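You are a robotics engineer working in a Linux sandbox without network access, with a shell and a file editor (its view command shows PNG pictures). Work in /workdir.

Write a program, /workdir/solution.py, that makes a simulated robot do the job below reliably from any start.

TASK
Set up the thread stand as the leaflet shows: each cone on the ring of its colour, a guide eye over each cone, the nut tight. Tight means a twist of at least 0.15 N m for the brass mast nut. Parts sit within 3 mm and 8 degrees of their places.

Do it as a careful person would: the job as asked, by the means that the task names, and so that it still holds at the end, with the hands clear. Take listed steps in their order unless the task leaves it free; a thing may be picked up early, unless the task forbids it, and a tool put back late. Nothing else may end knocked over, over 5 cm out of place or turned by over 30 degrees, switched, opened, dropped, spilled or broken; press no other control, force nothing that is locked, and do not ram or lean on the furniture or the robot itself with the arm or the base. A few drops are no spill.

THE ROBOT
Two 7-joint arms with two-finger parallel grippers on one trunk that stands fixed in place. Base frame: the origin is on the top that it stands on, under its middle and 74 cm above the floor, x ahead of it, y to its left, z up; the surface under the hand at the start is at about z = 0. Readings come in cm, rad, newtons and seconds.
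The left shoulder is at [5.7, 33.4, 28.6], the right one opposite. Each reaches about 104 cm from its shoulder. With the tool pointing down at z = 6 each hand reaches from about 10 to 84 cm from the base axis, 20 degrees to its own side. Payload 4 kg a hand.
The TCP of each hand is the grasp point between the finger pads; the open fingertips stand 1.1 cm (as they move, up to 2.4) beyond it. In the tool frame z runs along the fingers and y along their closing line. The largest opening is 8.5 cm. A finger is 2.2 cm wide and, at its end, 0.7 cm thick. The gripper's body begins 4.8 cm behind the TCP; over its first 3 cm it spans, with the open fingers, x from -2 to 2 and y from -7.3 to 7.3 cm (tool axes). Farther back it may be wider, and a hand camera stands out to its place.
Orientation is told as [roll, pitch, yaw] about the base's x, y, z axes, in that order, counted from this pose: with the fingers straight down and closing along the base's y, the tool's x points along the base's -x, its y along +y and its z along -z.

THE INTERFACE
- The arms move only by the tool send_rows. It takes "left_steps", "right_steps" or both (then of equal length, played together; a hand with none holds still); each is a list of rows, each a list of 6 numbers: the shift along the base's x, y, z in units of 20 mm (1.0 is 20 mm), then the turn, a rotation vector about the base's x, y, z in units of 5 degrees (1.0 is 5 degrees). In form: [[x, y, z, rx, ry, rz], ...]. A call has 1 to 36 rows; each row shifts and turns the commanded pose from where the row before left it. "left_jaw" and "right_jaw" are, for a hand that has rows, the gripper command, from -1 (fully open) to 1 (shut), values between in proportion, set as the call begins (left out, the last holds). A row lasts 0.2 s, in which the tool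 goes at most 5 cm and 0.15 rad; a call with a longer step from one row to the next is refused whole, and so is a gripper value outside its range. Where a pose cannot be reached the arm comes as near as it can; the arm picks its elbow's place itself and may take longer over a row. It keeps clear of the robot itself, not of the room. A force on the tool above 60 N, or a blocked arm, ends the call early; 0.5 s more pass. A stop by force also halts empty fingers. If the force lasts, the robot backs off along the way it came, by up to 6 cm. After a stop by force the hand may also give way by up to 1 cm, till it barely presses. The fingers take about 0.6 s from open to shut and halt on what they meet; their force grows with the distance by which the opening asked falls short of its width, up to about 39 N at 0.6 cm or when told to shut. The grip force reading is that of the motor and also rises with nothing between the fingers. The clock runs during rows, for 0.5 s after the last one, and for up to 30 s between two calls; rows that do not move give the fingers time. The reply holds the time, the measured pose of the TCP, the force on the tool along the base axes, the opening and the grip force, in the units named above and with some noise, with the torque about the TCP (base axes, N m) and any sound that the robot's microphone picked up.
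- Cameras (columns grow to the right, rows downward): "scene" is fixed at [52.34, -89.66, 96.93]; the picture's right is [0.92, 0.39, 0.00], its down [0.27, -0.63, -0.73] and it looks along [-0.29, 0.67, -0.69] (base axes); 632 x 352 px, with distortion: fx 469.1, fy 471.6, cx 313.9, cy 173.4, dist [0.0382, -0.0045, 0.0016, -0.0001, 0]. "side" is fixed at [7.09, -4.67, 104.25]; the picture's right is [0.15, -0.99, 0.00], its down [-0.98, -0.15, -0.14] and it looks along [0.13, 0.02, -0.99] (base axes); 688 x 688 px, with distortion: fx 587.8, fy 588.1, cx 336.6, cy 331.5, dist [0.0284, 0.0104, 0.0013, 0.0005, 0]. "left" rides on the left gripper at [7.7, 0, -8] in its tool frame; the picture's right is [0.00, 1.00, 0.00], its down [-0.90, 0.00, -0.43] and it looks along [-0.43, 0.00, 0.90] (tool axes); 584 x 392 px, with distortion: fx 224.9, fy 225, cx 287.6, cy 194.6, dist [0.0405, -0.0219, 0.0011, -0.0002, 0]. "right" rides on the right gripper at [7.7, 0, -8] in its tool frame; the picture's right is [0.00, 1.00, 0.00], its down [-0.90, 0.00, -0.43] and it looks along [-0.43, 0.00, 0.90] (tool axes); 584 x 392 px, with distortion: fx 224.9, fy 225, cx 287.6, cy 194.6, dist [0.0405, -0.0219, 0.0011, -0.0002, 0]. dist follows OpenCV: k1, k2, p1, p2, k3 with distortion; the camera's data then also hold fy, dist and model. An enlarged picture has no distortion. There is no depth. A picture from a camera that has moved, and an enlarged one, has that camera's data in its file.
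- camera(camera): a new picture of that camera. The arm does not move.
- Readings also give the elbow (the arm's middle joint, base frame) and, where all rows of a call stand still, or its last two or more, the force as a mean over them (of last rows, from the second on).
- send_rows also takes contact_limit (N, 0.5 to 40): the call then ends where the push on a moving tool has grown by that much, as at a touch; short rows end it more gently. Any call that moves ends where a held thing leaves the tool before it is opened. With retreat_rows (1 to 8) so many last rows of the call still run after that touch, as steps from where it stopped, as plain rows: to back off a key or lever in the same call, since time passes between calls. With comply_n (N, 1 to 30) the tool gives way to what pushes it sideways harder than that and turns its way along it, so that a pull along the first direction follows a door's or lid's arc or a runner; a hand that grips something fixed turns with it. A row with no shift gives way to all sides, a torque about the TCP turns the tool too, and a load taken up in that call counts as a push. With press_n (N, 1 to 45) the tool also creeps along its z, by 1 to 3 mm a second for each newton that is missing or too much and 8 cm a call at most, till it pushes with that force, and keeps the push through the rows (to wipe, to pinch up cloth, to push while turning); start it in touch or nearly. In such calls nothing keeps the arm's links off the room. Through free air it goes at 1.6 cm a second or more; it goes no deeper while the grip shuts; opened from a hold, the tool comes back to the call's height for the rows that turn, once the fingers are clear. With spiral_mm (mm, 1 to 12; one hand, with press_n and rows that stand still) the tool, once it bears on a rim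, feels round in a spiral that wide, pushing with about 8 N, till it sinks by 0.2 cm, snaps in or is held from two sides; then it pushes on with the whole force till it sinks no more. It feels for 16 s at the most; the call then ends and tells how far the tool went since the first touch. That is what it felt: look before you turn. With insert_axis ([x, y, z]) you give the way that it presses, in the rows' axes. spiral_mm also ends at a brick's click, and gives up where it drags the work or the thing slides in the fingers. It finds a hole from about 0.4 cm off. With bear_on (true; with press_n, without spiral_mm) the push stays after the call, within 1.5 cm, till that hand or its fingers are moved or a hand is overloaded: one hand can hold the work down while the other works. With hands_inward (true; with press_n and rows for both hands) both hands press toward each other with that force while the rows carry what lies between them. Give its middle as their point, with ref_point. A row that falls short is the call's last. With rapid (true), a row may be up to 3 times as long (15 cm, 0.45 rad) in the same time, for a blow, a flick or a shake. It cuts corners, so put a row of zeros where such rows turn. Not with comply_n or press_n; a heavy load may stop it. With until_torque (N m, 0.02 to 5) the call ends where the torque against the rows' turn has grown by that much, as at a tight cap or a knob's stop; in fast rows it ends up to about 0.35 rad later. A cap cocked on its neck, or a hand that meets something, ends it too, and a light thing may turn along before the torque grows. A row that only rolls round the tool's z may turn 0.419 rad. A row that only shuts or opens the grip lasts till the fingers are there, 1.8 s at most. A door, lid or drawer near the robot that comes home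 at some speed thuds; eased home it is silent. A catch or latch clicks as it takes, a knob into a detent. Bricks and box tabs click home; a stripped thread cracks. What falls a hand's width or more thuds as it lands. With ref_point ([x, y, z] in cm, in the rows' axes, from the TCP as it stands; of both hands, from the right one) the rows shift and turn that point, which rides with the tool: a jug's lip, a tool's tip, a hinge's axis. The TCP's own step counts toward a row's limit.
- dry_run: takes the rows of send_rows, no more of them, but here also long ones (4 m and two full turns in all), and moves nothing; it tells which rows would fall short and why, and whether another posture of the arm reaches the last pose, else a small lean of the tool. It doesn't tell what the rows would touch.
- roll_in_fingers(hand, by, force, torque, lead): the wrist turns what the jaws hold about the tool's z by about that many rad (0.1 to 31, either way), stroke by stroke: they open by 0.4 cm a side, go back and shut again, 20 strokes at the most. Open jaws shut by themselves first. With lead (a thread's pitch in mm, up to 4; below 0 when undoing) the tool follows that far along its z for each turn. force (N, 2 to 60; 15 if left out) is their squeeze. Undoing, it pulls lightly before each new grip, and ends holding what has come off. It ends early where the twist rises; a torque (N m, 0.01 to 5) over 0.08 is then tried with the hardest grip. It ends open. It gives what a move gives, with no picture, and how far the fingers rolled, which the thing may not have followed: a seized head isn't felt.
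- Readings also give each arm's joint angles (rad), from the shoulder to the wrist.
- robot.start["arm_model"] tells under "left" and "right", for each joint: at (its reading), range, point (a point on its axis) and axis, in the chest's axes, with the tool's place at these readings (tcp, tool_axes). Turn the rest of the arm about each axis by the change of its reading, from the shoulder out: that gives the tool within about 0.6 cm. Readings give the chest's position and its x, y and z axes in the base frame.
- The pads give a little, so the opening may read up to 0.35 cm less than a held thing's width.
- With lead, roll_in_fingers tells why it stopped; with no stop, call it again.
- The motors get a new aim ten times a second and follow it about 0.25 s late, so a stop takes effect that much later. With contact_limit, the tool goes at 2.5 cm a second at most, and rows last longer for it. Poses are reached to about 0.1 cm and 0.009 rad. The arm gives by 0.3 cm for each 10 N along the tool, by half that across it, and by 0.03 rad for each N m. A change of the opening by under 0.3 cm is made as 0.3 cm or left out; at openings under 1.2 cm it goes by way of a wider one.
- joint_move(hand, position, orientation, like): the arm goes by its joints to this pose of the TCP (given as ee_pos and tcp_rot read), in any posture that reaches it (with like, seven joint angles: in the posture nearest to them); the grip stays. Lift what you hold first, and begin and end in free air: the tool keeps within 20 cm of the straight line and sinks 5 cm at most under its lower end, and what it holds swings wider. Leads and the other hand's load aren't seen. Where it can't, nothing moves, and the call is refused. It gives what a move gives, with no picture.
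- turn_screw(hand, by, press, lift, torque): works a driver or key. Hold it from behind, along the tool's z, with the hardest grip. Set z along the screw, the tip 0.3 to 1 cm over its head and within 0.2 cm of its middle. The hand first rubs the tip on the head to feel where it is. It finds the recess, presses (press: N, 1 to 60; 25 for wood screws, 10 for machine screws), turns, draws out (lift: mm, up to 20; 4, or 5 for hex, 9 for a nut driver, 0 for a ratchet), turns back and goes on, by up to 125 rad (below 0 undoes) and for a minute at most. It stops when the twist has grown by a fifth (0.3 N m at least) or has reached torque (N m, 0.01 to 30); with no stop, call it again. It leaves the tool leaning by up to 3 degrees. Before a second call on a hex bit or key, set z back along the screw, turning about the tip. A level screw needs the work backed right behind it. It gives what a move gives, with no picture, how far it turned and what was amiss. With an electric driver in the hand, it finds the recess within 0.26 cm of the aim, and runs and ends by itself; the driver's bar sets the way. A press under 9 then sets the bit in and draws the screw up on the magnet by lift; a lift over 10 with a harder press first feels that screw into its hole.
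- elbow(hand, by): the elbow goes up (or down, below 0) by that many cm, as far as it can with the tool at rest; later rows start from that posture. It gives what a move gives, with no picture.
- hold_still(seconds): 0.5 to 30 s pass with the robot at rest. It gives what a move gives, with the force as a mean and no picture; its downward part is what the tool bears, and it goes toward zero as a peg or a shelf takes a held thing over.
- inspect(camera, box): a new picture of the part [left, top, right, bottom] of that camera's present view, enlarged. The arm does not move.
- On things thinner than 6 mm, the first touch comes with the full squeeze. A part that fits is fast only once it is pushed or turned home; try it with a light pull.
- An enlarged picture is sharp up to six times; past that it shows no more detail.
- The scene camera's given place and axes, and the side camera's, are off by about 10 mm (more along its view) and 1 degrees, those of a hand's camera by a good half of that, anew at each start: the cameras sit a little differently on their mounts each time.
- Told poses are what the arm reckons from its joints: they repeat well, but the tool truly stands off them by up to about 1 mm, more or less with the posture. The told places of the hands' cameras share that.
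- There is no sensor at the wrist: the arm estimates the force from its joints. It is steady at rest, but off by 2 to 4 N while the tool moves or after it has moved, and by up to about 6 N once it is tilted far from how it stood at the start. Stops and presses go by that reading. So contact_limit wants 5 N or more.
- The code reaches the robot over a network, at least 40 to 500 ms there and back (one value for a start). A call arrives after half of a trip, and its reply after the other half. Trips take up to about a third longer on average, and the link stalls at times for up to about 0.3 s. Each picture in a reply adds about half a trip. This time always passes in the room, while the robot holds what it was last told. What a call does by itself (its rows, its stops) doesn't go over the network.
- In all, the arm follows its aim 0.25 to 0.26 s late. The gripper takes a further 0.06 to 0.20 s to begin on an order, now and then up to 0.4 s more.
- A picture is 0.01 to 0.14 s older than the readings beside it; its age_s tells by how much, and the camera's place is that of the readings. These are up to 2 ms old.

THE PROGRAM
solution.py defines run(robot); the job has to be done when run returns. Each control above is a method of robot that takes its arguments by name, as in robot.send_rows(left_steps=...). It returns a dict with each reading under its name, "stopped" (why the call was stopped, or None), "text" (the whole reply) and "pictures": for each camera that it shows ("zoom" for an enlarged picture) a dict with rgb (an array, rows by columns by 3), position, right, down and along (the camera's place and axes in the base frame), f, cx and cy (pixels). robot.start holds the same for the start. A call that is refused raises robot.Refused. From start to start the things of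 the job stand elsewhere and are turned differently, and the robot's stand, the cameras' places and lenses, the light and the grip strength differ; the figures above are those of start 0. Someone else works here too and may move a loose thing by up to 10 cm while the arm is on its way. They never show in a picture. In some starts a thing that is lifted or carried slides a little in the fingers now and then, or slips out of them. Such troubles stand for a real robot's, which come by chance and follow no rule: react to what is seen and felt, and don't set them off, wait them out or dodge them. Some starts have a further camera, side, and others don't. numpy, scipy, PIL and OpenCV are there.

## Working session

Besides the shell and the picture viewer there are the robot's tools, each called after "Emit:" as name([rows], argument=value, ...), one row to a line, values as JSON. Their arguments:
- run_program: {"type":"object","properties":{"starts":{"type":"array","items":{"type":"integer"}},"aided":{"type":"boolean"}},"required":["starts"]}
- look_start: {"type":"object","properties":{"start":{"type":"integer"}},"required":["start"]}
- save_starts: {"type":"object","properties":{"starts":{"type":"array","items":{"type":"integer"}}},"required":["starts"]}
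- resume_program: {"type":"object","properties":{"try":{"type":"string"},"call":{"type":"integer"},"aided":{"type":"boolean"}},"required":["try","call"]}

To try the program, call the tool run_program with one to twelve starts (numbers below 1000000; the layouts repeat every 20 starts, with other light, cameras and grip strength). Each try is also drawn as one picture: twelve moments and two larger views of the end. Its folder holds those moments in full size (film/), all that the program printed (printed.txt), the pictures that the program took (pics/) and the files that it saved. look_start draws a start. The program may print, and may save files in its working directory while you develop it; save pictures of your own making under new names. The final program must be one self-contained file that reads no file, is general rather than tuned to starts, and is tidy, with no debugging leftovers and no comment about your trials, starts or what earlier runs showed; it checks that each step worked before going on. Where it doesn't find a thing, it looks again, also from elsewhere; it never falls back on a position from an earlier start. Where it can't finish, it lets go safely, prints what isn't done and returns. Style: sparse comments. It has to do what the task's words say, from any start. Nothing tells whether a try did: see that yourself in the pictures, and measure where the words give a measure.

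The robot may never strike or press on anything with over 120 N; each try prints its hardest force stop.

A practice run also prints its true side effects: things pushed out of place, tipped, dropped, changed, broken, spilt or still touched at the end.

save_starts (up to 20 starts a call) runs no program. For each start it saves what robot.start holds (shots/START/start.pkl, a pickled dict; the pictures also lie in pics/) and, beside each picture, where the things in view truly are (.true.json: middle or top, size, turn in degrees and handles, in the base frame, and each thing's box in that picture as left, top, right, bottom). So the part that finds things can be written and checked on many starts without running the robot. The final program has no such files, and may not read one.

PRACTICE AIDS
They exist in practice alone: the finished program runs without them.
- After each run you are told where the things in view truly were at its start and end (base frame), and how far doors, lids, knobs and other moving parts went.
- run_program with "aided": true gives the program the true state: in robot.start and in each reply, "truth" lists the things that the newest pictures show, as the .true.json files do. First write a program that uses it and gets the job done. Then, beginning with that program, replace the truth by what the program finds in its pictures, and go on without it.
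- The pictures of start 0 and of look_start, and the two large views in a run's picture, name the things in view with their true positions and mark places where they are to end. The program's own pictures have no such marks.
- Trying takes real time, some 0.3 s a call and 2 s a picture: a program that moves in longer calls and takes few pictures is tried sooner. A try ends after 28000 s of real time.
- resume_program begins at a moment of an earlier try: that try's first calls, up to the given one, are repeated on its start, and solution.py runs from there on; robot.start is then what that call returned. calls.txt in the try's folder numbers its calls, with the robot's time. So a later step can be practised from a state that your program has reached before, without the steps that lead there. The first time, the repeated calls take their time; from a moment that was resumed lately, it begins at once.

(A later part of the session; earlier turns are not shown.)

Emit:
run_program(starts=[202,204,205,211,212,214,215,217,218,219], aided=true)

```text
start 202: the program ran to its end; ended at 922 s after 420 calls; force stops 0; side effects: none; picture: runs/016_start202/film.png
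truly, at the start (base frame, cm): thread stand base middle [30.1, 5.0, 2.7], turned -88.0 degrees; felt washer middle [45.7, 35.7, 0.4], turned 74.0 degrees; cone holder middle [13.7, -15.2, 1.7], turned 23.0 degrees; felt washer middle [29.2, 38.3, 0.4], turned -8.0 degrees; cone holder middle [35.1, -9.8, 1.7], turned -175.0 degrees; felt washer middle [21.3, 23.5, 0.4], turned 7.0 degrees; cone holder middle [24.6, -11.9, 1.7], turned -143.0 degrees; blue thread cone middle [42.4, 24.8, 5.0], turned 100.0 degrees; red thread cone middle [46.8, -3.8, 5.0], turned -113.0 degrees; yellow thread cone middle [46.8, 16.0, 5.0], turned 92.0 degrees; stand mast middle [46.8, 6.9, 10.1], turned -67.0 degrees; thread guide middle [34.1, -23.2, 0.8], turned 146.0 degrees; brass mast nut middle [13.9, 14.7, 0.7], turned 135.0 degrees; mast block middle [46.8, 6.9, 1.8], turned -67.0 degrees; leaflet middle [63.9, 18.3, 13.3], turned -89.0 degrees; green thread cone middle [48.0, -17.0, 5.0], turned 90.0 degrees
truly, at the end (base frame, cm): thread stand base middle [30.1, 5.0, 2.7], turned -88.0 degrees; felt washer middle [35.5, 5.2, 1.8], turned 1.0 degrees; cone holder middle [27.5, 0.2, 3.9], turned 2.0 degrees; felt washer middle [27.3, 9.6, 1.8], turned -66.0 degrees; cone holder middle [27.3, 9.6, 3.9], turned -150.0 degrees; felt washer middle [27.5, 0.2, 1.8], turned -22.0 degrees; cone holder middle [35.5, 5.2, 3.9], turned -140.0 degrees; blue thread cone middle [35.5, 5.2, 7.2], turned 72.0 degrees; red thread cone middle [27.3, 9.6, 7.2], turned -125.0 degrees; yellow thread cone middle [27.5, 0.3, 7.2], turned 18.0 degrees; stand mast middle [30.1, 5.0, 10.7], turned -87.0 degrees; thread guide middle [29.4, 3.8, 18.2], turned 150.0 degrees; brass mast nut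 middle [30.1, 5.0, 19.7], turned 114.0 degrees; form plate middle [26.5, -62.5, 1.3], turned -84.0 degrees; chest section middle [27.8, -49.5, 1.2], turned -79.0 degrees; belly section middle [36.1, -62.0, 1.2], turned -95.0 degrees
Trying again: the washer slipped out of the fingers.
Trying again: the cone slipped out of the fingers.
The thread stand is set up.

start 204: the program ran to its end; ended at 741 s after 410 calls; force stops 0; side effects: none; picture: runs/016_start204/film.png
truly, at the start (base frame, cm): thread stand base middle [25.6, -9.2, 2.7], turned -94.0 degrees; felt washer middle [36.4, 8.5, 0.4], turned 49.0 degrees; cone holder middle [25.9, -30.6, 1.7], turned -75.0 degrees; felt washer middle [27.8, 21.2, 0.4], turned 136.0 degrees; cone holder middle [30.1, -39.6, 1.7], turned -9.0 degrees; felt washer middle [13.4, 11.4, 0.4], turned -92.0 degrees; cone holder middle [19.5, -32.4, 1.7], turned -106.0 degrees; blue thread cone middle [48.6, 16.1, 5.0], turned -61.0 degrees; red thread cone middle [45.9, -22.9, 5.0], turned 124.0 degrees; yellow thread cone middle [36.9, 20.7, 5.0], turned -3.0 degrees; stand mast middle [47.2, -9.1, 10.1], turned -106.0 degrees; thread guide middle [18.4, -47.9, 0.8], turned -87.0 degrees; brass mast nut middle [44.9, -1.8, 0.7], turned 104.0 degrees; leaflet middle [63.6, -11.0, 13.3], turned -90.0 degrees; mast block middle [47.2, -9.1, 1.8], turned -106.0 degrees; green thread cone middle [48.0, -32.0, 5.0], turned 90.0 degrees
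truly, at the end (base frame, cm): thread stand base middle [25.6, -9.2, 2.7], turned -94.0 degrees; felt washer middle [31.1, -9.6, 1.8], turned 43.0 degrees; cone holder middle [23.3, -4.4, 3.9], turned -27.0 degrees; felt washer middle [23.3, -4.3, 1.8], turned 125.0 degrees; cone holder middle [31.0, -9.6, 3.9], turned 46.0 degrees; felt washer middle [22.6, -13.6, 1.8], turned -125.0 degrees; cone holder middle [22.6, -13.7, 3.9], turned -95.0 degrees; blue thread cone middle [31.0, -9.7, 7.2], turned -95.0 degrees; red thread cone middle [23.3, -4.4, 7.2], turned 171.0 degrees; yellow thread cone middle [22.6, -13.7, 7.2], turned -8.0 degrees; stand mast middle [25.6, -9.2, 10.7], turned -94.0 degrees; thread guide middle [27.0, -9.3, 18.2], turned -95.0 degrees; brass mast nut middle [25.6, -9.2, 19.7], turned 103.0 degrees; chest section middle [27.8, -64.5, 1.2], turned -79.0 degrees; hip section middle [37.7, -64.6, 1.2], turned -102.0 degrees
Trying again: the washer slipped out of the fingers.
The thread stand is set up.

start 205: the program ran to its end; ended at 866 s after 557 calls; force stops 0; side effects: none; picture: runs/016_start205/film.png
truly, at the start (base frame, cm): thread stand base middle [27.8, 10.2, 2.7], turned -134.0 degrees; felt washer middle [12.9, 20.5, 0.4], turned -39.0 degrees; cone holder middle [11.0, 3.4, 1.7], turned 134.0 degrees; felt washer middle [36.0, 29.1, 0.4], turned -107.0 degrees; cone holder middle [-8.0, 10.5, 1.7], turned -168.0 degrees; felt washer middle [29.5, 42.3, 0.4], turned 52.0 degrees; cone holder middle [8.6, -3.7, 1.7], turned -92.0 degrees; blue thread cone middle [49.5, 16.4, 5.0], turned -15.0 degrees; red thread cone middle [45.4, 6.4, 5.0], turned 121.0 degrees; yellow thread cone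 middle [51.6, 27.9, 5.0], turned 118.0 degrees; stand mast middle [35.7, -3.2, 10.1], turned -145.0 degrees; thread guide middle [2.1, -16.2, 0.8], turned -110.0 degrees; brass mast nut middle [2.0, 12.1, 0.7], turned 46.0 degrees; leaflet middle [48.3, -13.0, 13.3], turned -135.0 degrees; mast block middle [35.7, -3.2, 1.8], turned -145.0 degrees; green thread cone middle [21.9, -17.7, 5.0], turned 45.0 degrees
truly, at the end (base frame, cm): thread stand base middle [27.8, 10.2, 2.7], turned -134.0 degrees; felt washer middle [22.6, 8.7, 1.8], turned -9.0 degrees; cone holder middle [29.2, 15.4, 3.9], turned 119.0 degrees; felt washer middle [31.7, 6.5, 1.8], turned -176.0 degrees; cone holder middle [31.7, 6.5, 3.9], turned 147.0 degrees; felt washer middle [29.2, 15.4, 1.8], turned -7.0 degrees; cone holder middle [22.6, 8.7, 3.9], turned -68.0 degrees; blue thread cone middle [31.6, 6.5, 7.2], turned -40.0 degrees; red thread cone middle [29.2, 15.3, 7.2], turned 84.0 degrees; yellow thread cone middle [22.6, 8.7, 7.2], turned 66.0 degrees; stand mast middle [27.8, 10.2, 10.7], turned -135.0 degrees; thread guide middle [28.1, 11.5, 18.2], turned -15.0 degrees; brass mast nut middle [27.8, 10.2, 19.7], turned 4.0 degrees; green thread cone middle [21.9, -17.7, 5.0], turned 45.0 degrees; leaflet middle [48.3, -13.0, 13.3], turned -135.0 degrees
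Trying again: the washer slipped out of the fingers.
Trying again: the washer slipped out of the fingers.
Trying again: the cone slipped out of the fingers.
Trying again: the mast does not sit right in the fingers.
The thread stand is set up.

start 211: the program ran to its end; ended at 800 s after 439 calls; force stops 0; side effects: none; picture: runs/016_start211/film.png
truly, at the start (base frame, cm): thread stand base middle [31.2, 6.0, 2.7], turned 5.0 degrees; felt washer middle [37.7, 31.8, 0.4], turned -174.0 degrees; cone holder middle [10.4, -19.4, 1.7], turned 9.0 degrees; felt washer middle [14.4, 23.1, 0.4], turned -2.0 degrees; cone holder middle [29.9, -8.8, 1.7], turned 155.0 degrees; felt washer middle [28.0, 22.3, 0.4], turned 96.0 degrees; cone holder middle [17.3, -1.0, 1.7], turned -177.0 degrees; blue thread cone middle [19.1, 33.7, 5.0], turned 94.0 degrees; red thread cone middle [32.0, -16.5, 5.0], turned -21.0 degrees; yellow thread cone middle [44.8, 22.2, 5.0], turned 113.0 degrees; stand mast middle [46.5, 6.7, 10.1], turned -96.0 degrees; thread guide middle [20.4, -29.2, 0.8], turned -177.0 degrees; brass mast nut middle [20.5, -19.5, 0.7], turned -179.0 degrees; green thread cone middle [48.0, -17.0, 5.0], turned 90.0 degrees; leaflet middle [62.5, 1.6, 13.3], turned -91.0 degrees; mast block middle [46.5, 6.7, 1.8], turned -96.0 degrees
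truly, at the end (base frame, cm): thread stand base middle [31.2, 6.0, 2.7], turned 5.0 degrees; felt washer middle [30.7, 11.3, 1.8], turned -177.0 degrees; cone holder middle [26.8, 2.9, 3.9], turned 59.0 degrees; felt washer middle [26.8, 2.9, 1.8], turned -19.0 degrees; cone holder middle [30.7, 11.4, 3.9], turned 167.0 degrees; felt washer middle [36.0, 3.7, 1.8], turned 71.0 degrees; cone holder middle [36.1, 3.7, 3.9], turned -103.0 degrees; blue thread cone middle [30.7, 11.4, 7.2], turned 77.0 degrees; red thread cone middle [26.8, 3.0, 7.2], turned 8.0 degrees; yellow thread cone middle [36.2, 3.7, 7.2], turned 89.0 degrees; stand mast middle [31.2, 6.0, 10.7], turned -52.0 degrees; thread guide middle [32.5, 5.4, 18.2], turned -115.0 degrees; brass mast nut middle [31.2, 6.0, 19.7], turned -162.0 degrees; form plate middle [26.5, -62.5, 1.3], turned -84.0 degrees; chest section middle [27.8, -49.5, 1.2], turned -79.0 degrees; belly section middle [36.1, -62.0, 1.2], turned -95.0 degrees
Trying again: the washer slipped out of the fingers.
The thread stand is set up.

start 212: the program ran to its end; ended at 815 s after 411 calls; force stops 0; side effects: none; picture: runs/016_start212/film.png
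truly, at the start (base frame, cm): thread stand base middle [30.5, -5.0, 2.7], turned -90.0 degrees; felt washer middle [44.1, 14.8, 0.4], turned 111.0 degrees; cone holder middle [20.2, -35.3, 1.7], turned 119.0 degrees; felt washer middle [9.7, 20.3, 0.4], turned -78.0 degrees; cone holder middle [26.4, -20.0, 1.7], turned -87.0 degrees; felt washer middle [24.8, 12.7, 0.4], turned -163.0 degrees; cone holder middle [15.1, -21.3, 1.7], turned 24.0 degrees; blue thread cone middle [34.2, 13.7, 5.0], turned 6.0 degrees; red thread cone middle [47.5, -16.2, 5.0], turned 87.0 degrees; yellow thread cone middle [56.6, 17.7, 5.0], turned -100.0 degrees; stand mast middle [45.8, -7.1, 10.1], turned -72.0 degrees; thread guide middle [34.8, -33.0, 0.8], turned -85.0 degrees; brass mast nut middle [41.4, -19.7, 0.7], turned -8.0 degrees; green thread cone middle [48.0, -27.0, 5.0], turned 90.0 degrees; leaflet middle [64.0, -9.2, 13.3], turned -89.0 degrees; mast block middle [45.8, -7.1, 1.8], turned -72.0 degrees
truly, at the end (base frame, cm): thread stand base middle [30.5, -5.0, 2.7], turned -90.0 degrees; felt washer middle [35.9, -4.9, 1.8], turned 96.0 degrees; cone holder middle [27.8, -9.7, 3.9], turned 134.0 degrees; felt washer middle [27.8, -9.6, 1.8], turned 127.0 degrees; cone holder middle [35.9, -5.0, 3.9], turned -102.0 degrees; felt washer middle [27.8, -0.3, 1.8], turned -179.0 degrees; cone holder middle [27.8, -0.3, 3.9], turned 47.0 degrees; blue thread cone middle [35.9, -5.1, 7.2], turned -8.0 degrees; red thread cone middle [27.9, -0.3, 7.2], turned 80.0 degrees; yellow thread cone middle [27.8, -9.7, 7.2], turned -123.0 degrees; stand mast middle [30.5, -5.0, 10.7], turned -90.0 degrees; thread guide middle [31.9, -5.0, 18.2], turned -91.0 degrees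; brass mast nut middle [30.5, -5.0, 19.7], turned 11.0 degrees; chest section middle [27.8, -59.5, 1.2], turned -79.0 degrees; form plate middle [26.5, -72.5, 1.3], turned -84.0 degrees; hip section middle [37.8, -59.5, 1.2], turned -102.0 degrees
The thread stand is set up.

start 214: the program ran to its end; ended at 756 s after 439 calls; force stops 0; side effects: none; picture: runs/016_start214/film.png
truly, at the start (base frame, cm): thread stand base middle [26.6, -11.3, 2.7], turned 88.0 degrees; felt washer middle [40.4, 13.2, 0.4], turned -149.0 degrees; cone holder middle [20.9, -26.2, 1.7], turned -15.0 degrees; felt washer middle [33.0, 4.4, 0.4], turned 156.0 degrees; cone holder middle [40.3, -46.2, 1.7], turned 15.0 degrees; felt washer middle [5.4, 10.0, 0.4], turned -102.0 degrees; cone holder middle [41.4, -19.3, 1.7], turned 100.0 degrees; blue thread cone middle [28.9, 13.6, 5.0], turned -126.0 degrees; red thread cone middle [32.8, -28.2, 5.0], turned -94.0 degrees; yellow thread cone middle [40.9, -2.4, 5.0], turned -90.0 degrees; stand mast middle [41.7, -11.3, 10.1], turned -103.0 degrees; thread guide middle [10.4, -45.1, 0.8], turned 91.0 degrees; brass mast nut middle [12.5, 2.8, 0.7], turned -85.0 degrees; green thread cone middle [43.0, -32.0, 5.0], turned 90.0 degrees; leaflet middle [57.7, -9.7, 13.3], turned -90.0 degrees; mast block middle [41.7, -11.3, 1.8], turned -103.0 degrees
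truly, at the end (base frame, cm): thread stand base middle [26.6, -11.3, 2.7], turned 88.0 degrees; felt washer middle [21.3, -11.2, 1.8], turned -129.0 degrees; cone holder middle [21.2, -11.2, 3.9], turned -1.0 degrees; felt washer middle [29.5, -6.8, 1.8], turned 149.0 degrees; cone holder middle [29.4, -6.7, 3.9], turned 89.0 degrees; felt washer middle [29.2, -16.0, 1.8], turned -164.0 degrees; cone holder middle [29.1, -16.1, 3.9], turned 92.0 degrees; blue thread cone middle [21.2, -11.2, 7.2], turned -154.0 degrees; red thread cone middle [29.2, -16.1, 7.2], turned -85.0 degrees; yellow thread cone middle [29.5, -6.8, 7.2], turned -121.0 degrees; stand mast middle [26.6, -11.3, 10.7], turned -92.0 degrees; thread guide middle [27.2, -12.5, 18.2], turned -153.0 degrees; brass mast nut middle [26.6, -11.3, 19.7], turned -131.0 degrees; chest section middle [22.8, -64.5, 1.2], turned -79.0 degrees; hip section middle [32.7, -64.6, 1.2], turned -102.0 degrees
Trying again: the cone slipped out of the fingers.
Trying again: the guide slipped out of the fingers.
The thread stand is set up.

start 215: the program ran to its end; ended at 824 s after 442 calls; force stops 0; side effects: none; picture: runs/016_start215/film.png
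truly, at the start (base frame, cm): thread stand base middle [32.2, -2.6, 2.7], turned 5.0 degrees; felt washer middle [10.3, 17.3, 0.4], turned -131.0 degrees; cone holder middle [8.5, -15.4, 1.7], turned 43.0 degrees; felt washer middle [15.6, 31.8, 0.4], turned -56.0 degrees; cone holder middle [30.4, 15.3, 1.7], turned -119.0 degrees; felt washer middle [24.8, 27.4, 0.4], turned 81.0 degrees; cone holder middle [10.6, -22.5, 1.7], turned -32.0 degrees; blue thread cone middle [34.4, 40.8, 5.0], turned -41.0 degrees; red thread cone middle [31.4, -17.9, 5.0], turned 0.0 degrees; yellow thread cone middle [47.7, 27.4, 5.0], turned -179.0 degrees; stand mast middle [45.4, 13.9, 10.1], turned -122.0 degrees; thread guide middle [26.0, -30.5, 0.8], turned 76.0 degrees; brass mast nut middle [14.6, -1.2, 0.7], turned 59.0 degrees; green thread cone middle [48.0, -17.0, 5.0], turned 90.0 degrees; leaflet middle [63.0, 0.9, 13.3], turned -87.0 degrees; mast block middle [45.4, 13.9, 1.8], turned -122.0 degrees
truly, at the end (base frame, cm): thread stand base middle [32.2, -2.6, 2.7], turned 5.0 degrees; felt washer middle [37.1, -4.9, 1.8], turned -170.0 degrees; cone holder middle [31.8, 2.8, 3.9], turned 78.0 degrees; felt washer middle [27.8, -5.6, 1.8], turned -7.0 degrees; cone holder middle [37.1, -4.9, 3.9], turned -153.0 degrees; felt washer middle [31.7, 2.9, 1.8], turned 64.0 degrees; cone holder middle [27.8, -5.7, 3.9], turned -13.0 degrees; blue thread cone middle [31.8, 2.8, 7.2], turned -103.0 degrees; red thread cone middle [27.9, -5.7, 7.2], turned -18.0 degrees; yellow thread cone middle [37.1, -4.8, 7.2], turned 141.0 degrees; stand mast middle [32.2, -2.6, 10.7], turned -116.0 degrees; thread guide middle [31.1, -3.3, 18.2], turned 124.0 degrees; brass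 mast nut middle [32.2, -2.6, 19.7], turned 69.0 degrees; form plate middle [26.5, -62.5, 1.3], turned -84.0 degrees; chest section middle [27.8, -49.5, 1.2], turned -79.0 degrees; belly section middle [36.1, -62.0, 1.2], turned -95.0 degrees
Trying again: the washer is not where it was.
The thread stand is set up.

start 217: the program ran to its end; ended at 745 s after 391 calls; force stops 0; side effects: none; picture: runs/016_start217/film.png
truly, at the start (base frame, cm): thread stand base middle [31.3, 9.6, 2.7], turned 89.0 degrees; felt washer middle [44.2, 31.0, 0.4], turned 89.0 degrees; cone holder middle [31.6, -9.4, 1.7], turned 6.0 degrees; felt washer middle [24.2, 39.1, 0.4], turned -175.0 degrees; cone holder middle [13.0, 5.9, 1.7], turned -129.0 degrees; felt washer middle [23.7, 24.5, 0.4], turned 10.0 degrees; cone holder middle [18.8, -33.1, 1.7], turned -97.0 degrees; blue thread cone middle [33.9, 25.0, 5.0], turned 133.0 degrees; red thread cone middle [38.9, -7.7, 5.0], turned 96.0 degrees; yellow thread cone middle [35.0, 35.9, 5.0], turned 152.0 degrees; stand mast middle [46.7, 10.0, 10.1], turned -70.0 degrees; thread guide middle [30.8, -24.2, 0.8], turned -73.0 degrees; brass mast nut middle [24.1, -13.9, 0.7], turned 8.0 degrees; green thread cone middle [48.0, -17.0, 5.0], turned 90.0 degrees; mast block middle [46.7, 10.0, 1.8], turned -70.0 degrees; leaflet middle [63.3, 1.4, 13.3], turned -92.0 degrees
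truly, at the end (base frame, cm): thread stand base middle [31.3, 9.6, 2.7], turned 89.0 degrees; felt washer middle [34.1, 14.2, 1.8], turned 59.0 degrees; cone holder middle [34.1, 14.3, 3.9], turned 20.0 degrees; felt washer middle [25.9, 9.8, 1.8], turned 123.0 degrees; cone holder middle [33.9, 4.9, 3.9], turned -114.0 degrees; felt washer middle [33.9, 5.0, 1.8], turned -14.0 degrees; cone holder middle [26.0, 9.8, 3.9], turned -121.0 degrees; blue thread cone middle [25.9, 9.8, 7.2], turned 94.0 degrees; red thread cone middle [33.9, 4.9, 7.2], turned 102.0 degrees; yellow thread cone middle [34.1, 14.3, 7.2], turned 112.0 degrees; stand mast middle [31.3, 9.7, 10.7], turned -90.0 degrees; thread guide middle [32.0, 10.8, 18.2], turned -32.0 degrees; brass mast nut middle [31.3, 9.7, 19.7], turned 27.0 degrees; form plate middle [26.5, -62.5, 1.3], turned -84.0 degrees; chest section middle [27.8, -49.5, 1.2], turned -79.0 degrees; belly section middle [36.1, -62.0, 1.2], turned -95.0 degrees
truly, parts that move: light switch rocker turns from -7 (shut) to 7 (open) degrees: 7 at the start, 7 to 7 on the way, 7 at the end
The thread stand is set up.

start 218: the program ran to its end; ended at 877 s after 428 calls; force stops 0; side effects: none; picture: runs/016_start218/film.png
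truly, at the start (base frame, cm): thread stand base middle [30.5, 5.0, 2.7], turned -90.0 degrees; felt washer middle [28.4, 40.1, 0.4], turned 163.0 degrees; cone holder middle [16.8, -4.1, 1.7], turned 13.0 degrees; felt washer middle [25.1, 20.3, 0.4], turned 160.0 degrees; cone holder middle [11.5, -19.8, 1.7], turned 164.0 degrees; felt washer middle [36.2, 24.1, 0.4], turned 33.0 degrees; cone holder middle [29.9, -27.2, 1.7], turned 67.0 degrees; blue thread cone middle [47.3, 32.3, 5.0], turned 50.0 degrees; red thread cone middle [46.6, -7.4, 5.0], turned 64.0 degrees; yellow thread cone middle [45.3, 17.4, 5.0], turned -17.0 degrees; stand mast middle [46.8, 8.9, 10.1], turned -88.0 degrees; thread guide middle [31.3, -13.2, 0.8], turned -59.0 degrees; brass mast nut middle [10.2, -5.4, 0.7], turned -76.0 degrees; green thread cone middle [48.0, -17.0, 5.0], turned 90.0 degrees; leaflet middle [63.5, 4.3, 13.3], turned -91.0 degrees; mast block middle [46.8, 8.9, 1.8], turned -88.0 degrees
truly, at the end (base frame, cm): thread stand base middle [30.5, 5.0, 2.7], turned -90.0 degrees; felt washer middle [27.9, 0.4, 1.8], turned 149.0 degrees; cone holder middle [35.9, 5.0, 3.9], turned -24.0 degrees; felt washer middle [27.8, 9.8, 1.8], turned 152.0 degrees; cone holder middle [27.8, 0.3, 3.9], turned 172.0 degrees; felt washer middle [36.0, 5.0, 1.8], turned 90.0 degrees; cone holder middle [27.9, 9.7, 3.9], turned 89.0 degrees; blue thread cone middle [35.9, 5.0, 7.2], turned -1.0 degrees; red thread cone middle [27.8, 9.7, 7.2], turned 112.0 degrees; yellow thread cone middle [27.9, 0.3, 7.2], turned -90.0 degrees; stand mast middle [30.5, 5.0, 10.7], turned -89.0 degrees; thread guide middle [31.9, 5.0, 18.2], turned -91.0 degrees; brass mast nut middle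 [30.5, 5.0, 19.7], turned -49.0 degrees; form plate middle [26.5, -62.5, 1.3], turned -84.0 degrees; chest section middle [27.8, -49.5, 1.2], turned -79.0 degrees; belly section middle [36.1, -62.0, 1.2], turned -95.0 degrees
Trying again: the cone slipped out of the fingers.
Trying again: the cone does not sit right in the fingers.
Trying again: the cone is not where it was.
The thread stand is set up.

start 219: the program ran to its end; ended at 858 s after 540 calls; force stops 0; side effects: none; picture: runs/016_start219/film.png
truly, at the start (base frame, cm): thread stand base middle [33.3, -17.6, 2.7], turned -46.0 degrees; felt washer middle [18.8, -8.0, 0.4], turned 43.0 degrees; cone holder middle [41.5, -48.8, 1.7], turned -55.0 degrees; felt washer middle [1.3, -16.4, 0.4], turned -115.0 degrees; cone holder middle [48.6, -31.8, 1.7], turned 99.0 degrees; felt washer middle [14.9, 2.5, 0.4], turned 64.0 degrees; cone holder middle [53.0, -24.6, 1.7], turned -88.0 degrees; blue thread cone middle [30.7, 7.3, 5.0], turned -31.0 degrees; red thread cone middle [36.4, 1.2, 5.0], turned 44.0 degrees; yellow thread cone middle [20.5, 19.7, 5.0], turned 21.0 degrees; stand mast middle [45.1, -6.8, 10.1], turned -30.0 degrees; thread guide middle [27.3, -42.9, 0.8], turned -56.0 degrees; brass mast nut middle [13.6, -24.6, 0.7], turned -134.0 degrees; leaflet middle [56.9, 3.9, 13.3], turned -44.0 degrees; mast block middle [45.1, -6.8, 1.8], turned -30.0 degrees; green thread cone middle [60.1, -20.5, 5.0], turned 135.0 degrees
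truly, at the end (base frame, cm): thread stand base middle [33.3, -17.6, 2.7], turned -46.0 degrees; felt washer middle [37.3, -13.8, 1.8], turned 12.0 degrees; cone holder middle [28.2, -16.0, 3.9], turned 3.0 degrees; felt washer middle [34.7, -22.8, 1.8], turned -125.0 degrees; cone holder middle [34.6, -22.8, 3.9], turned 120.0 degrees; felt washer middle [28.2, -16.0, 1.8], turned 21.0 degrees; cone holder middle [37.3, -13.8, 3.9], turned -67.0 degrees; blue thread cone middle [37.3, -13.8, 7.2], turned -55.0 degrees; red thread cone middle [28.2, -16.1, 7.2], turned -3.0 degrees; yellow thread cone middle [34.6, -22.8, 7.2], turned -25.0 degrees; stand mast middle [33.3, -17.6, 10.7], turned -46.0 degrees; thread guide middle [27.3, -42.8, 0.8], turned -60.0 degrees; brass mast nut middle [13.6, -24.6, 0.7], turned -134.0 degrees
truly, parts that move: light switch rocker turns from -7 (shut) to 7 (open) degrees: 7 at the start, 7 to 7 on the way, 7 at the end
Trying again: the washer slipped out of the fingers.
Trying again: the left arm does not get the washer to its seat.
Trying again: no arm gets to the cone.
Trying again: there is no place to put the guide down.
Trying again: the guide slipped out of the fingers.
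Trying again: there is no place to put the guide down.
Trying again: the guide is not where it was.
Trying again: there is no place to put the guide down.
Trying again: the guide slipped out of the fingers.
Trying again: there is no place to put the guide down.
Giving up: too many attempts failed.
Not done: fitting the guide, fitting the nut, tightening the nut, setting the guide's eyes over the cones.
```

```bash
cd /workdir; grep -A75 "STEP guide" runs/016_start219/dbg.txt | grep -v "move .*o [0-9.]*  $" | head -70 | cut -c1-330
```

```text
STEP guide 637.0 c379 real 542
pick guide [26.25,-43.75,0.] right [-15.,138.61] cost 3.9
  fit guide  [26.22,-43.8,0.] yaw 0.587 match 0.99 #112 c382 true-err [-1.08, -0.9, -0.0] -0.4
  fit guide  [26.17,-43.77,0.] yaw 0.587 match 0.97 #113 c385 true-err [-1.13, -0.87, -0.0] -0.4
  gripped 2.62 32.5
    dry right right hand would fall short: row 25, 26, 27, 28, 29 (row 25: the arm would meet the other arm; short by 2.2 cm and 0.0 rad; another posture of the arm reaches the last pose)
    dry right right hand would fall short: row 27, 28, 29, 30, 31, 32, 33, 34, 35, 36 (row 27: the arm would meet the other arm; short by 2.4 cm and 0.0 rad; another posture of the arm reaches the last pose)
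    dry right right hand would fall short: row 27, 28, 29, 30, 31, 32, 33, 34, 35, 36 (row 27: the arm would meet the other arm; short by 2.2 cm and 0.0 rad; another posture of the arm reaches the last pose)
    dry right right hand would fall short: row 25, 26, 27, 28, 29 (row 25: the arm would meet the other arm; short by 2.2 cm and 0.0 rad; another posture of the arm reaches the last pose)
    dry right right hand would fall short: row 27, 28, 29, 30, 31, 32, 33, 34, 35, 36 (row 27: the arm would meet the other arm; short by 2.4 cm and 0.0 rad; another posture of the arm reaches the last pose)
    dry right right hand would fall short: row 27, 28, 29, 30, 31, 32, 33, 34, 35, 36 (row 27: the arm would meet the other arm; short by 2.2 cm and 0.0 rad; another posture of the arm reaches the last pose)
    dry right right hand would fall short: row 25, 26, 27, 28, 29 (row 25: the arm would meet the other arm; short by 2.2 cm and 0.0 rad; another posture of the arm reaches the last pose)
    dry right right hand would fall short: row 27, 28, 29, 30, 31, 32, 33, 34, 35, 36 (row 27: the arm would meet the other arm; short by 2.4 cm and 0.0 rad; another posture of the arm reaches the last pose)
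    dry right right hand would fall short: row 27, 28, 29, 30, 31, 32, 33, 34, 35, 36 (row 27: the arm would meet the other arm; short by 2.2 cm and 0.0 rad; another posture of the arm reaches the last pose)
    dry right right hand would fall short: row 25, 26, 27, 28, 29 (row 25: the arm would meet the other arm; short by 2.2 cm and 0.0 rad; another posture of the arm reaches the last pose)
    dry right right hand would fall short: row 27, 28, 29, 30, 31, 32, 33, 34, 35, 36 (row 27: the arm would meet the other arm; short by 2.4 cm and 0.0 rad; another posture of the arm reaches the last pose)
    dry right right hand would fall short: row 27, 28, 29, 30, 31, 32, 33, 34, 35, 36 (row 27: the arm would meet the other arm; short by 2.2 cm and 0.0 rad; another posture of the arm reaches the last pose)
TROUBLE there is no place to put the guide down
  hold guide [-0.08,-0.06,0.01] [-5.2,2.83,-3.56] sq 2.60 match 0.98 #114 c404 true-err [-1.08, -0.92, 0.09] 0.3
    move right [26.25,-43.72,4.8,2.43,-0.27] miss [0.02,0.01,6.44] [-2.29,0.31,-5.56] F [0.4,1.1,4.1] o 1.61 stopped in row 3 (right hand): the held thing left the tool; the commanded pose is now the measured one 
DROP guide [26.27,-43.71,11.24] ht_elbow: [27.3, -28.8, 64.59]
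right joints allow a turn about the tool's z of: [4.538, -4.887]
chest position: [0.01, -0.01, 28.59]
chest axes: [[1.0, 0.0, 0.0], [0.0, 1.0, 0.0], [0.0, 0.0, 1.0]]
stopped in row 3 (right hand): the held thing left the tool; the commanded pose is now the measured one
  picture #115
  picture #116
TROUBLE the guide slipped out of the fingers
STEP guide 672.8 c409 real 571
  fit guide  [25.95,-43.54,0.] yaw 0.385 match 1.00 #117 c418 true-err [-1.15, -0.64, 0.0] 0.0
pick guide [25.95,-43.54,0.] right [22.,262.04] cost 4.8
  fit guide  [25.95,-43.63,0.] yaw 0.385 match 0.97 #118 c421 true-err [-1.15, -0.73, -0.0] 0.1
  fit guide  [25.93,-43.63,0.] yaw 0.384 match 0.96 #119 c424 true-err [-1.17, -0.73, -0.0] 0.0
  gripped 2.42 34.4
    dry right right hand would fall short: row 25, 26, 27, 28, 29, 30, 32, 33, 34 (row 25: joint 1 at its end (1 is at the shoulder); short by 1.8 cm and 0.0 rad; another posture of the arm reaches the last pose)
    dry right right hand would fall short: row 25, 26, 27, 28, 29, 30, 31, 33, 34, 35 (row 25: joint 1 at its end (1 is at the shoulder); short by 1.6 cm and 0.0 rad; another posture of the arm reaches the last pose)
    dry right right hand would fall short: row 25, 26, 27, 28, 29, 30, 31, 32, 33, 34, 35, 36 (row 25: joint 1 at its end (1 is at the shoulder); short by 0.7 cm and 0.0 rad; another posture of the arm reaches the last pose)
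    dry right right hand would fall short: row 25, 26, 27, 28, 29, 30, 32, 33, 34 (row 25: joint 1 at its end (1 is at the shoulder); short by 1.8 cm and 0.0 rad; another posture of the arm reaches the last pose)
    dry right right hand would fall short: row 25, 26, 27, 28, 29, 30, 31, 33, 34, 35 (row 25: joint 1 at its end (1 is at the shoulder); short by 1.6 cm and 0.0 rad; another posture of the arm reaches the last pose)
    dry right right hand would fall short: row 25, 26, 27, 28, 29, 30, 31, 32, 33, 34, 35, 36 (row 25: joint 1 at its end (1 is at the shoulder); short by 0.7 cm and 0.0 rad; another posture of the arm reaches the last pose)
    dry right right hand would fall short: row 25, 26, 27, 28, 29, 30, 32, 33, 34 (row 25: joint 1 at its end (1 is at the shoulder); short by 1.8 cm and 0.0 rad; another posture of the arm reaches the last pose)
    dry right right hand would fall short: row 25, 26, 27, 28, 29, 30, 31, 33, 34, 35 (row 25: joint 1 at its end (1 is at the shoulder); short by 1.6 cm and 0.0 rad; another posture of the arm reaches the last pose)
    dry right right hand would fall short: row 25, 26, 27, 28, 29, 30, 31, 32, 33, 34, 35, 36 (row 25: joint 1 at its end (1 is at the shoulder); short by 0.7 cm and 0.0 rad; another posture of the arm reaches the last pose)
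    dry right right hand would fall short: row 22, 23, 24, 25, 26, 27, 28, 29, 30 (row 22: joint 1 at its end (1 is at the shoulder); short by 1.3 cm and 0.035 rad; another posture of the arm reaches the last pose)
    dry right right hand would fall short: row 24, 25, 26, 27, 28, 29, 30, 31, 32, 33, 34, 35, 36 (row 24: joint 1 at its end (1 is at the shoulder); short by 2.2 cm and 0.052 rad; another posture of the arm reaches the last pose)
    dry right right hand would fall short: row 22, 23, 24, 25, 26, 27, 28, 29, 30, 31, 32, 33, 34, 35, 36 (row 22: joint 1 at its end (1 is at the shoulder); short by 2.2 cm and 0.052 rad; another posture of the arm reaches the last pose)
TROUBLE there is no place to put the guide down
  hold guide [0.03,-0.02,0.] [2.61,4.03,-1.27] sq 2.60 match 0.89 #120 c443 true-err [-1.15, -0.74, 0.07] -0.1
STEP guide 725.5 c448 real 616
pick guide [25.93,-43.63,0.] right [29.,247.02] cost 5.4
  fit guide  [26.31,-43.03,0.] yaw 0.511 match 0.29 #121 c451 true-err [-0.79, -0.13, -0.0] 7.3
TROUBLE the guide is not where it was
STEP guide 731.2 c452 real 621
  fit guide  [25.96,-43.54,0.] yaw 0.381 match 1.00 #122 c461 true-err [-1.14, -0.64, 0.0] -0.1
pick guide [25.96,-43.54,0.] right [29.,246.86] cost 5.3
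  fit guide  [25.88,-43.63,0.] yaw 0.382 match 1.00 #123 c464 true-err [-1.22, -0.73, 0.0] -0.1
  fit guide  [25.92,-43.62,0.] yaw 0.382 match 0.98 #124 c467 true-err [-1.18, -0.72, 0.0] -0.1
  gripped 2.62 32.6
    dry right right hand would fall short: row 24, 25, 26, 27, 28, 29, 31, 32, 33 (row 24: joint 1 at its end (1 is at the shoulder); short by 1.1 cm and 0.0 rad; another posture of the arm reaches the last pose)
    dry right right hand would fall short: row 26, 27, 28, 29, 30, 31, 32, 33, 34, 35, 36 (row 26: joint 1 at its end (1 is at the shoulder); short by 2.9 cm and 0.0 rad; another posture of the arm reaches the last pose)
    dry right right hand would fall short: row 24, 25, 26, 27, 28, 29, 30, 32, 33, 34 (row 24: joint 1 at its end (1 is at the shoulder); short by 3.0 cm and 0.0 rad; another posture of the arm reaches the last pose)
    dry right right hand would fall short: row 24, 25, 26, 27, 28, 29, 31, 32, 33 (row 24: joint 1 at its end (1 is at the shoulder); short by 1.1 cm and 0.0 rad; another posture of the arm reaches the last pose)
    dry right right hand would fall short: row 26, 27, 28, 29, 30, 31, 32, 33, 34, 35, 36 (row 26: joint 1 at its end (1 is at the shoulder); short by 2.9 cm and 0.0 rad; another posture of the arm reaches the last pose)
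    dry right right hand would fall short: row 24, 25, 26, 27, 28, 29, 30, 32, 33, 34 (row 24: joint 1 at its end (1 is at the shoulder); short by 3.0 cm and 0.0 rad; another posture of the arm reaches the last pose)
    dry right right hand would fall short: row 24, 25, 26, 27, 28, 29, 31, 32, 33 (row 24: joint 1 at its end (1 is at the shoulder); short by 1.1 cm and 0.0 rad; another posture of the arm reaches the last pose)
    dry right right hand would fall short: row 26, 27, 28, 29, 30, 31, 32, 33, 34, 35, 36 (row 26: joint 1 at its end (1 is at the shoulder); short by 2.9 cm and 0.0 rad; another posture of the arm reaches the last pose)
    dry right right hand would fall short: row 24, 25, 26, 27, 28, 29, 30, 32, 33, 34 (row 24: joint 1 at its end (1 is at the shoulder); short by 3.0 cm and 0.0 rad; another posture of the arm reaches the last pose)
    dry right right hand would fall short: row 24, 25, 26, 27, 28, 29, 31, 32, 33 (row 24: joint 1 at its end (1 is at the shoulder); short by 1.1 cm and 0.0 rad; another posture of the arm reaches the last pose)
    dry right right hand would fall short: row 26, 27, 28, 29, 30, 31, 32, 33, 34, 35, 36 (row 26: joint 1 at its end (1 is at the shoulder); short by 2.9 cm and 0.0 rad; another posture of the arm reaches the last pose)
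    dry right right hand would fall short: row 24, 25, 26, 27, 28, 29, 30, 32, 33, 34 (row 24: joint 1 at its end (1 is at the shoulder); short by 3.0 cm and 0.0 rad; another posture of the arm reaches the last pose)
```

View /workdir/runs/016_start219/film.png

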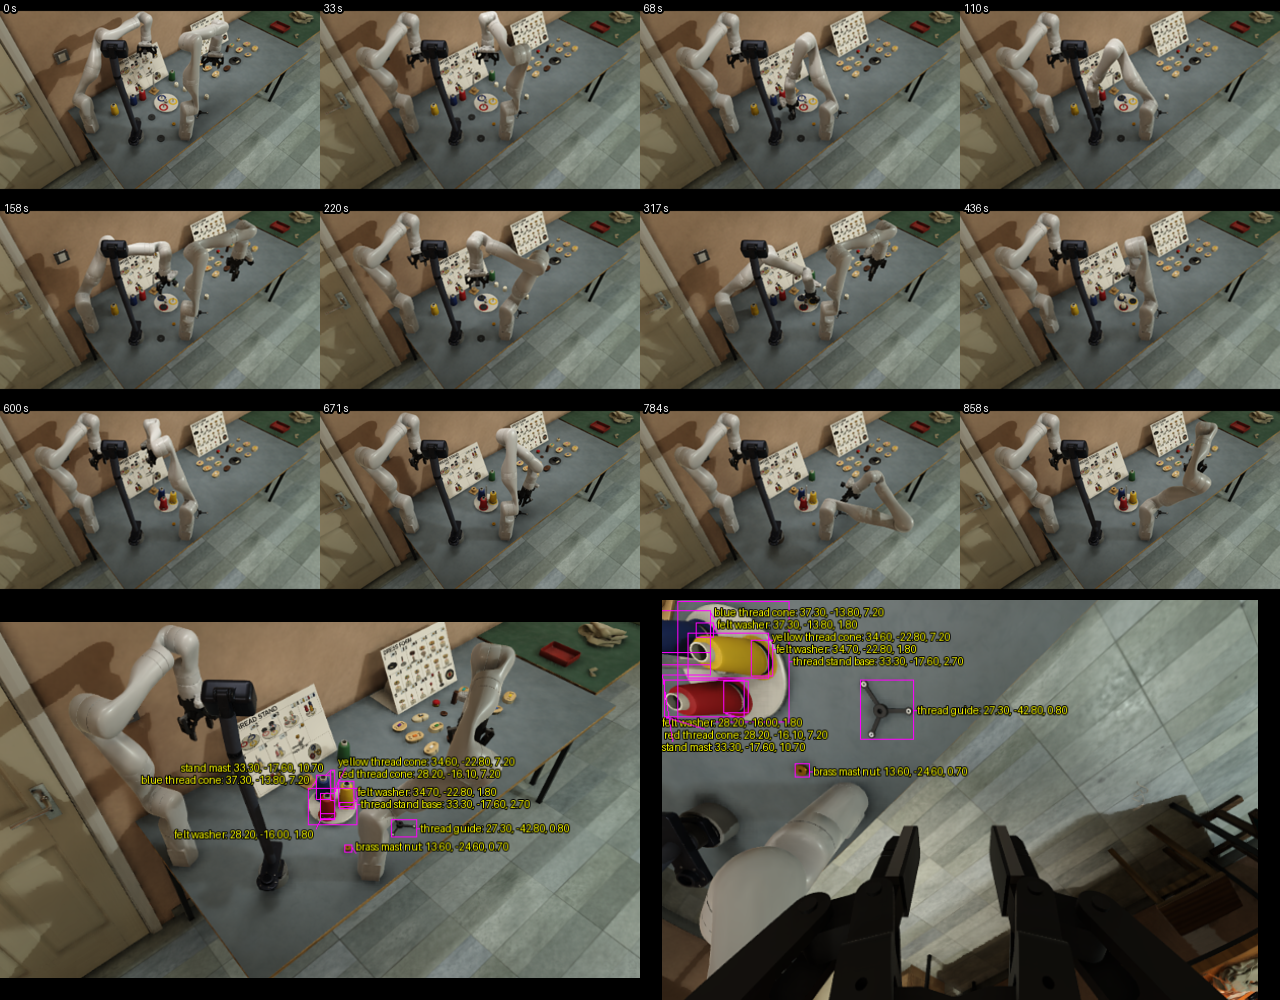

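```bash
cd /workdir; ls runs/016_start219 | grep -v "^fit\|^state"; sed -n '440,446p' runs/016_start219/calls.txt | cut -c1-300; for r in 214 205 218; do echo == $r; grep -B9 -A6 -E "DROP guide|TROUBLE the (mast|cone) does not" runs/016_start$r/dbg.txt | grep -v "joints allow\|^chest"| cut -c1-250; done
```

```text
calls.txt
dbg.txt
film
film.png
pics
printed.txt
solution.py
440 710.1 s dry_run
441 710.5 s dry_run
442 711.8 s send_rows
443 712.3 s inspect
444 713.7 s send_rows
445 719.4 s send_rows
446 721.5 s send_rows
== 214
    move right [12.32,-45.45,16.84,2.64,-0.52] miss [0.01,-0.04,-0.01] [2.67,1.27,1.67] F [1.5,-1.6,0.8] o 4.19  
    move right [12.32,-45.45,5.74,2.64,-0.52] miss [-0.03,0.02,-0.02] [2.67,1.27,1.67] F [2.,-1.1,0.6] o 4.19  
  fit guide  [11.74,-45.13,0.] yaw 1.067 match 0.92 #113 c354 true-err [1.34, -0.03, 0.0] 0.1
    move right [12.34,-45.46,3.34,2.64,-0.52] miss [-0.02,0.02,0.02] [3.15,2.15,1.67] F [1.5,-0.8,1.4] o 4.19  
    move right [12.33,-45.45,3.34,2.64,-0.52] miss [-0.,0.01,0.03] [2.34,0.68,1.34] F [1.8,-0.7,2.1] o 2.75  
  gripped 2.75 32.1
    move right [12.33,-45.45,6.84,2.64,-0.52] miss [-0.,0.03,-0.01] [2.18,0.37,1.07] F [2.2,0.1,0.] o 2.75  
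    move right [12.33,-45.44,16.84,2.64,-0.52] miss [0.04,-0.03,0.03] [2.05,0.13,0.85] F [1.1,-1.8,-1.] o 2.75  
    move right [28.73,14.34,16.87,-1.55,-0.53] miss [6.71,-53.06,-0.02] [0.73,-2.72,-1232.62] F [0.3,-1.6,-0.2] o 1.6 stopped in row 16 (right hand): the held thing left the tool; the commanded pose is now the measured one 
DROP guide [35.44,-38.72,16.85]  -27.6, 64.59]
heard: thud
stopped in row 16 (right hand): the held thing left the tool; the commanded pose is now the measured one
TRUTH new place thread guide [31.4,-42.2,0.8] tilt 0 yaw 133.0 c361
== 205
    move left [35.66,-3.26,16.86,2.18,0.] miss [0.,-0.01,0.01] [0.,0.,-1.84] F [1.7,0.4,-0.7] o 2.79  
    move left [35.66,-3.26,16.86,2.18,0.] miss [0.,0.01,-0.] [0.,0.,-1.47] F [1.9,0.5,-0.7] o 1.2  
  gripped 1.2 26.5
    move left [35.66,-3.26,20.36,2.18,0.] miss [0.,0.04,0.02] [-1.14,1.65,-1.18] F [0.4,-0.6,-2.6] o 1.2  
    move left [35.66,-3.25,29.56,2.18,-0.] miss [0.04,-0.02,-0.01] [-0.,-0.,0.06] F [0.3,0.9,-1.9] o 1.2  
    move left [27.75,10.16,29.56,2.37,0.] miss [-0.04,-0.02,-0.01] [2.86,-2.79,-2.25] F [1.2,0.8,-1.8] o 1.2  
  fit base  [27.75,10.17,-0.05] yaw -0.771 match 1.00 #115 c415 true-err [-0.05, -0.03, -0.05] -0.2
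  hold mast [-0.52,-0.01,0.01] [-5.79,28.42,0.05] sq 1.20 match 0.53 #116 c417 true-err [0.18, -0.26, 0.02] -0.3
  hold mast [-1.84,-0.42,-0.27] [-2.28,104.87,0.12] sq 1.20 match 0.34 #117 c417 true-err [0.92, -0.37, -0.3] -0.3
TROUBLE the mast does not sit right in the fingers
    move left [27.75,10.15,29.56,2.37,0.] miss [-0.06,-0.,-0.02] [2.86,-2.79,-1.8] F [1.2,0.7,-1.9] o 1.2  
    move left [51.53,27.85,29.56,3.22,0.] miss [-0.05,0.02,-0.03] [0.41,-4.98,0.99] F [1.9,1.1,-1.] o 1.2  
  hold mast [0.,0.03,0.] [-4.04,1.65,0.01] sq 1.20 match 1.00 #118 c422 true-err [0.01, -0.0, -0.0] -0.2
    move left [51.55,27.88,29.55,-3.06,-0.] miss [0.02,-0.01,0.01] [-1.19,2.26,-0.01] F [1.6,1.,-1.4] o 1.2  
    move left [51.55,27.88,17.56,-3.06,-0.] miss [-0.01,0.01,-0.01] [-1.19,2.26,-0.01] F [1.6,0.5,-1.] o 1.2  
    move left [51.55,27.88,16.01,-3.06,-0.] miss [-0.01,-0.02,0.09] [-1.27,3.26,-0.] F [0.1,0.4,1.5] o 1.2  
== 218
    move left [46.75,-7.61,8.15,2.36,0.] miss [-0.03,-0.02,-0.01] [2.83,0.,1.8] F [-1.4,0.8,0.9] o 6.41  
    move left [46.75,-7.61,8.15,2.36,-0.] miss [-0.03,0.,-0.01] [-1.7,1.13,-0.55] F [-1.5,0.5,1.6] o 4.46  
  gripped 4.46 34.3
    move left [46.74,-7.61,11.65,2.36,-0.] miss [0.01,0.02,-0.01] [-1.64,1.19,1.56] F [-0.7,1.,-1.5] o 4.1  
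    move left [46.74,-7.61,21.65,2.36,-0.] miss [0.03,0.04,0.05] [-1.6,1.23,-0.76] F [-0.3,0.7,-1.5] o 4.1  
    move left [27.81,9.67,21.64,2.36,0.] miss [-0.07,0.01,-0.03] [-1.41,1.41,-0.31] F [-0.9,1.,1.5] o 4.1  
  fit base  [30.56,5.01,0.01] yaw -0.001 match 0.99 #83 c262 true-err [0.06, 0.01, 0.01] -0.0
  hold cone [-0.05,-0.11,0.04] [4.06,41.55,-0.] sq 4.80 match 0.14 #84 c263 true-err [-0.15, 0.28, 2.2]
  hold cone [-0.25,-0.11,-1.58] [-13.75,-27.09,-0.41] sq 4.80 match 0.47 #85 c263 true-err [0.17, -0.16, 0.59]
TROUBLE the cone does not sit right in the fingers
    move left [27.8,9.67,21.64,2.36,-0.] miss [-0.04,-0.01,0.02] [-1.41,1.41,-0.25] F [-1.,1.,1.5] o 4.1  
    move left [11.47,-19.87,21.64,3.4,0.] miss [-0.05,-0.06,-0.02] [-2.58,-5.86,-3.22] F [-0.2,0.2,-0.1] o 4.1  
  hold cone [-0.06,-0.16,0.13] [-0.08,30.34,0.] sq 4.80 match 0.20 #86 c267 true-err [-0.28, 0.03, 2.31]
  hold cone [-0.48,-0.17,-0.79] [-4.46,-68.12,-0.18] sq 4.80 match 0.29 #87 c267 true-err [0.61, 0.25, 1.38]
    move left [11.47,-19.87,21.64,-2.88,0.] miss [-0.01,-0.02,0.08] [1.42,2.45,-4.56] F [-0.4,-0.4,-0.4] o 4.1  
    move left [11.47,-19.87,9.64,-2.88,0.] miss [0.03,-0.07,0.73] [0.45,2.19,-2.56] F [-1.7,1.2,1.7] o 4.1 stopped in row 5 (left hand): the force on the tool changed by as much as was asked; the commanded pose now lies on the row's line, as far alon
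```

```bash
cd /workdir; grep -h -B3 "^DROP" runs/01[346]_start*/dbg.txt | grep -E "^DROP|move.*left the tool" | sed -E 's/(DROP [a-z]+ \[[^]]*\]).*/\1/; s/F \[[^]]*\]//; s/stopped in (row [0-9]+).*/\1/' | cut -c1-170; python3 - <<'E'
import pickle
s=pickle.load(open('/workdir/shots/0/start.pkl','rb'))
import numpy as np
np.set_printoptions(precision=2,suppress=True)
for k,v in s['arm_model']['right'].items(): print(k,np.array(v))
E
```

```text
    move left [32.87,-28.29,21.78,1.96,0.14] miss [-0.02,0.,-1.32] [1.86,2.92,0.59]  o 3.85 row 4
DROP cone [32.85,-28.29,20.46]
DROP washer [13.5,11.43,5.75]
    move left [38.04,8.31,11.65,1.44,0.] miss [-0.01,-0.,0.03] [-3.43,-1.57,0.07]  o 3.76 row 4
DROP cone [38.03,8.31,11.68]
    move right [25.79,13.66,5.72,-1.83,-0.] miss [-0.03,0.01,0.01] [-2.96,-4.38,-0.45]  o 4.83 row 4
DROP washer [25.76,13.67,5.73]
DROP washer [22.67,8.5,16.41]
DROP washer [26.06,11.28,15.78]
    move left [46.72,-3.8,11.65,2.09,-0.] miss [0.07,-0.06,-0.04] [-0.76,-0.44,-2.25]  o 3.84 row 4
DROP cone [46.79,-3.86,11.61]
    move right [13.48,11.33,5.72,-2.09,-0.] miss [0.,-0.04,-0.64] [1.37,0.37,-0.]  o 4.91 row 4
DROP washer [13.48,11.29,5.08]
DROP washer [35.42,15.73,15.76]
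    move left [29.15,15.44,15.86,1.72,-0.14] miss [1.08,25.1,0.05] [2.13,1.53,955.84]  o 4.84 row 1
DROP washer [30.23,40.54,15.91]
    move left [49.52,16.38,21.65,-2.75,-0.] miss [0.04,0.03,0.11] [0.77,-1.85,-2.]  o 3.83 row 5
DROP cone [49.56,16.41,21.76]
    move right [14.3,23.08,5.85,3.01,-0.14] miss [0.06,-0.03,0.01] [-2.26,-2.05,1.54]  o 4.88 row 4
DROP washer [14.36,23.05,5.86]
    move left [40.77,-2.41,21.65,2.49,-0.] miss [0.02,-0.01,-9.46] [-1.94,0.76,3.23]  o 3.83 row 1
DROP cone [40.79,-2.42,12.19]
    move right [28.73,14.34,16.87,-1.55,-0.53] miss [6.71,-53.06,-0.02] [0.73,-2.72,-1232.62]  o 1.6 row 16
DROP guide [35.44,-38.72,16.85]
    move left [27.87,9.66,21.67,2.36,0.] miss [15.71,-14.5,3.92] [1.42,-1.41,1.69]  o 3.82 row 4
DROP cone [43.58,-4.84,25.59]
    move left [34.75,-22.92,15.81,-0.68,-0.01] miss [-33.45,6.5,16.02] [-0.96,-0.88,-306.14]  o 4.65 row 18
DROP washer [1.3,-16.42,31.83]
    move right [26.25,-43.72,4.8,2.43,-0.27] miss [0.02,0.01,6.44] [-2.29,0.31,-5.56]  o 1.61 row 3
DROP guide [26.27,-43.71,11.24]
    move right [26.23,-43.44,6.85,-2.63,-0.38] miss [0.02,0.03,0.02] [-0.22,-3.4,1.05]  o 1.61 row 4
DROP guide [26.25,-43.41,6.87]
at [ 0.16  0.4  -0.56  1.42  0.22  1.38  2.41]
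range [[-3.05  3.05]
 [-2.2   2.2 ]
 [-3.05  3.05]
 [ 0.03  2.53]
 [-3.05  3.05]
 [-2.04  2.04]
 [-3.05  3.05]]
point [[  6.   -33.   -12.83]
 [  6.08 -33.53   0.  ]
 [ 14.31 -32.88  19.36]
 [ 22.05 -31.12  38.86]
 [ 37.01 -17.1   35.05]
 [ 44.8  -10.2   33.04]
 [ 44.8  -10.2   16.3 ]]
axis [[ 0.    0.    1.  ]
 [-0.16  0.99  0.  ]
 [-0.39 -0.06 -0.92]
 [-0.62  0.76  0.21]
 [-0.74 -0.65  0.19]
 [-0.66  0.75 -0.  ]
 [-0.    0.    1.  ]]
slides [False False False False False False False]
tcp [ 44.82 -10.22   2.09]
tool_axes [[-1.    0.01 -0.  ]
 [ 0.01  1.   -0.  ]
 [ 0.   -0.   -1.  ]]
```

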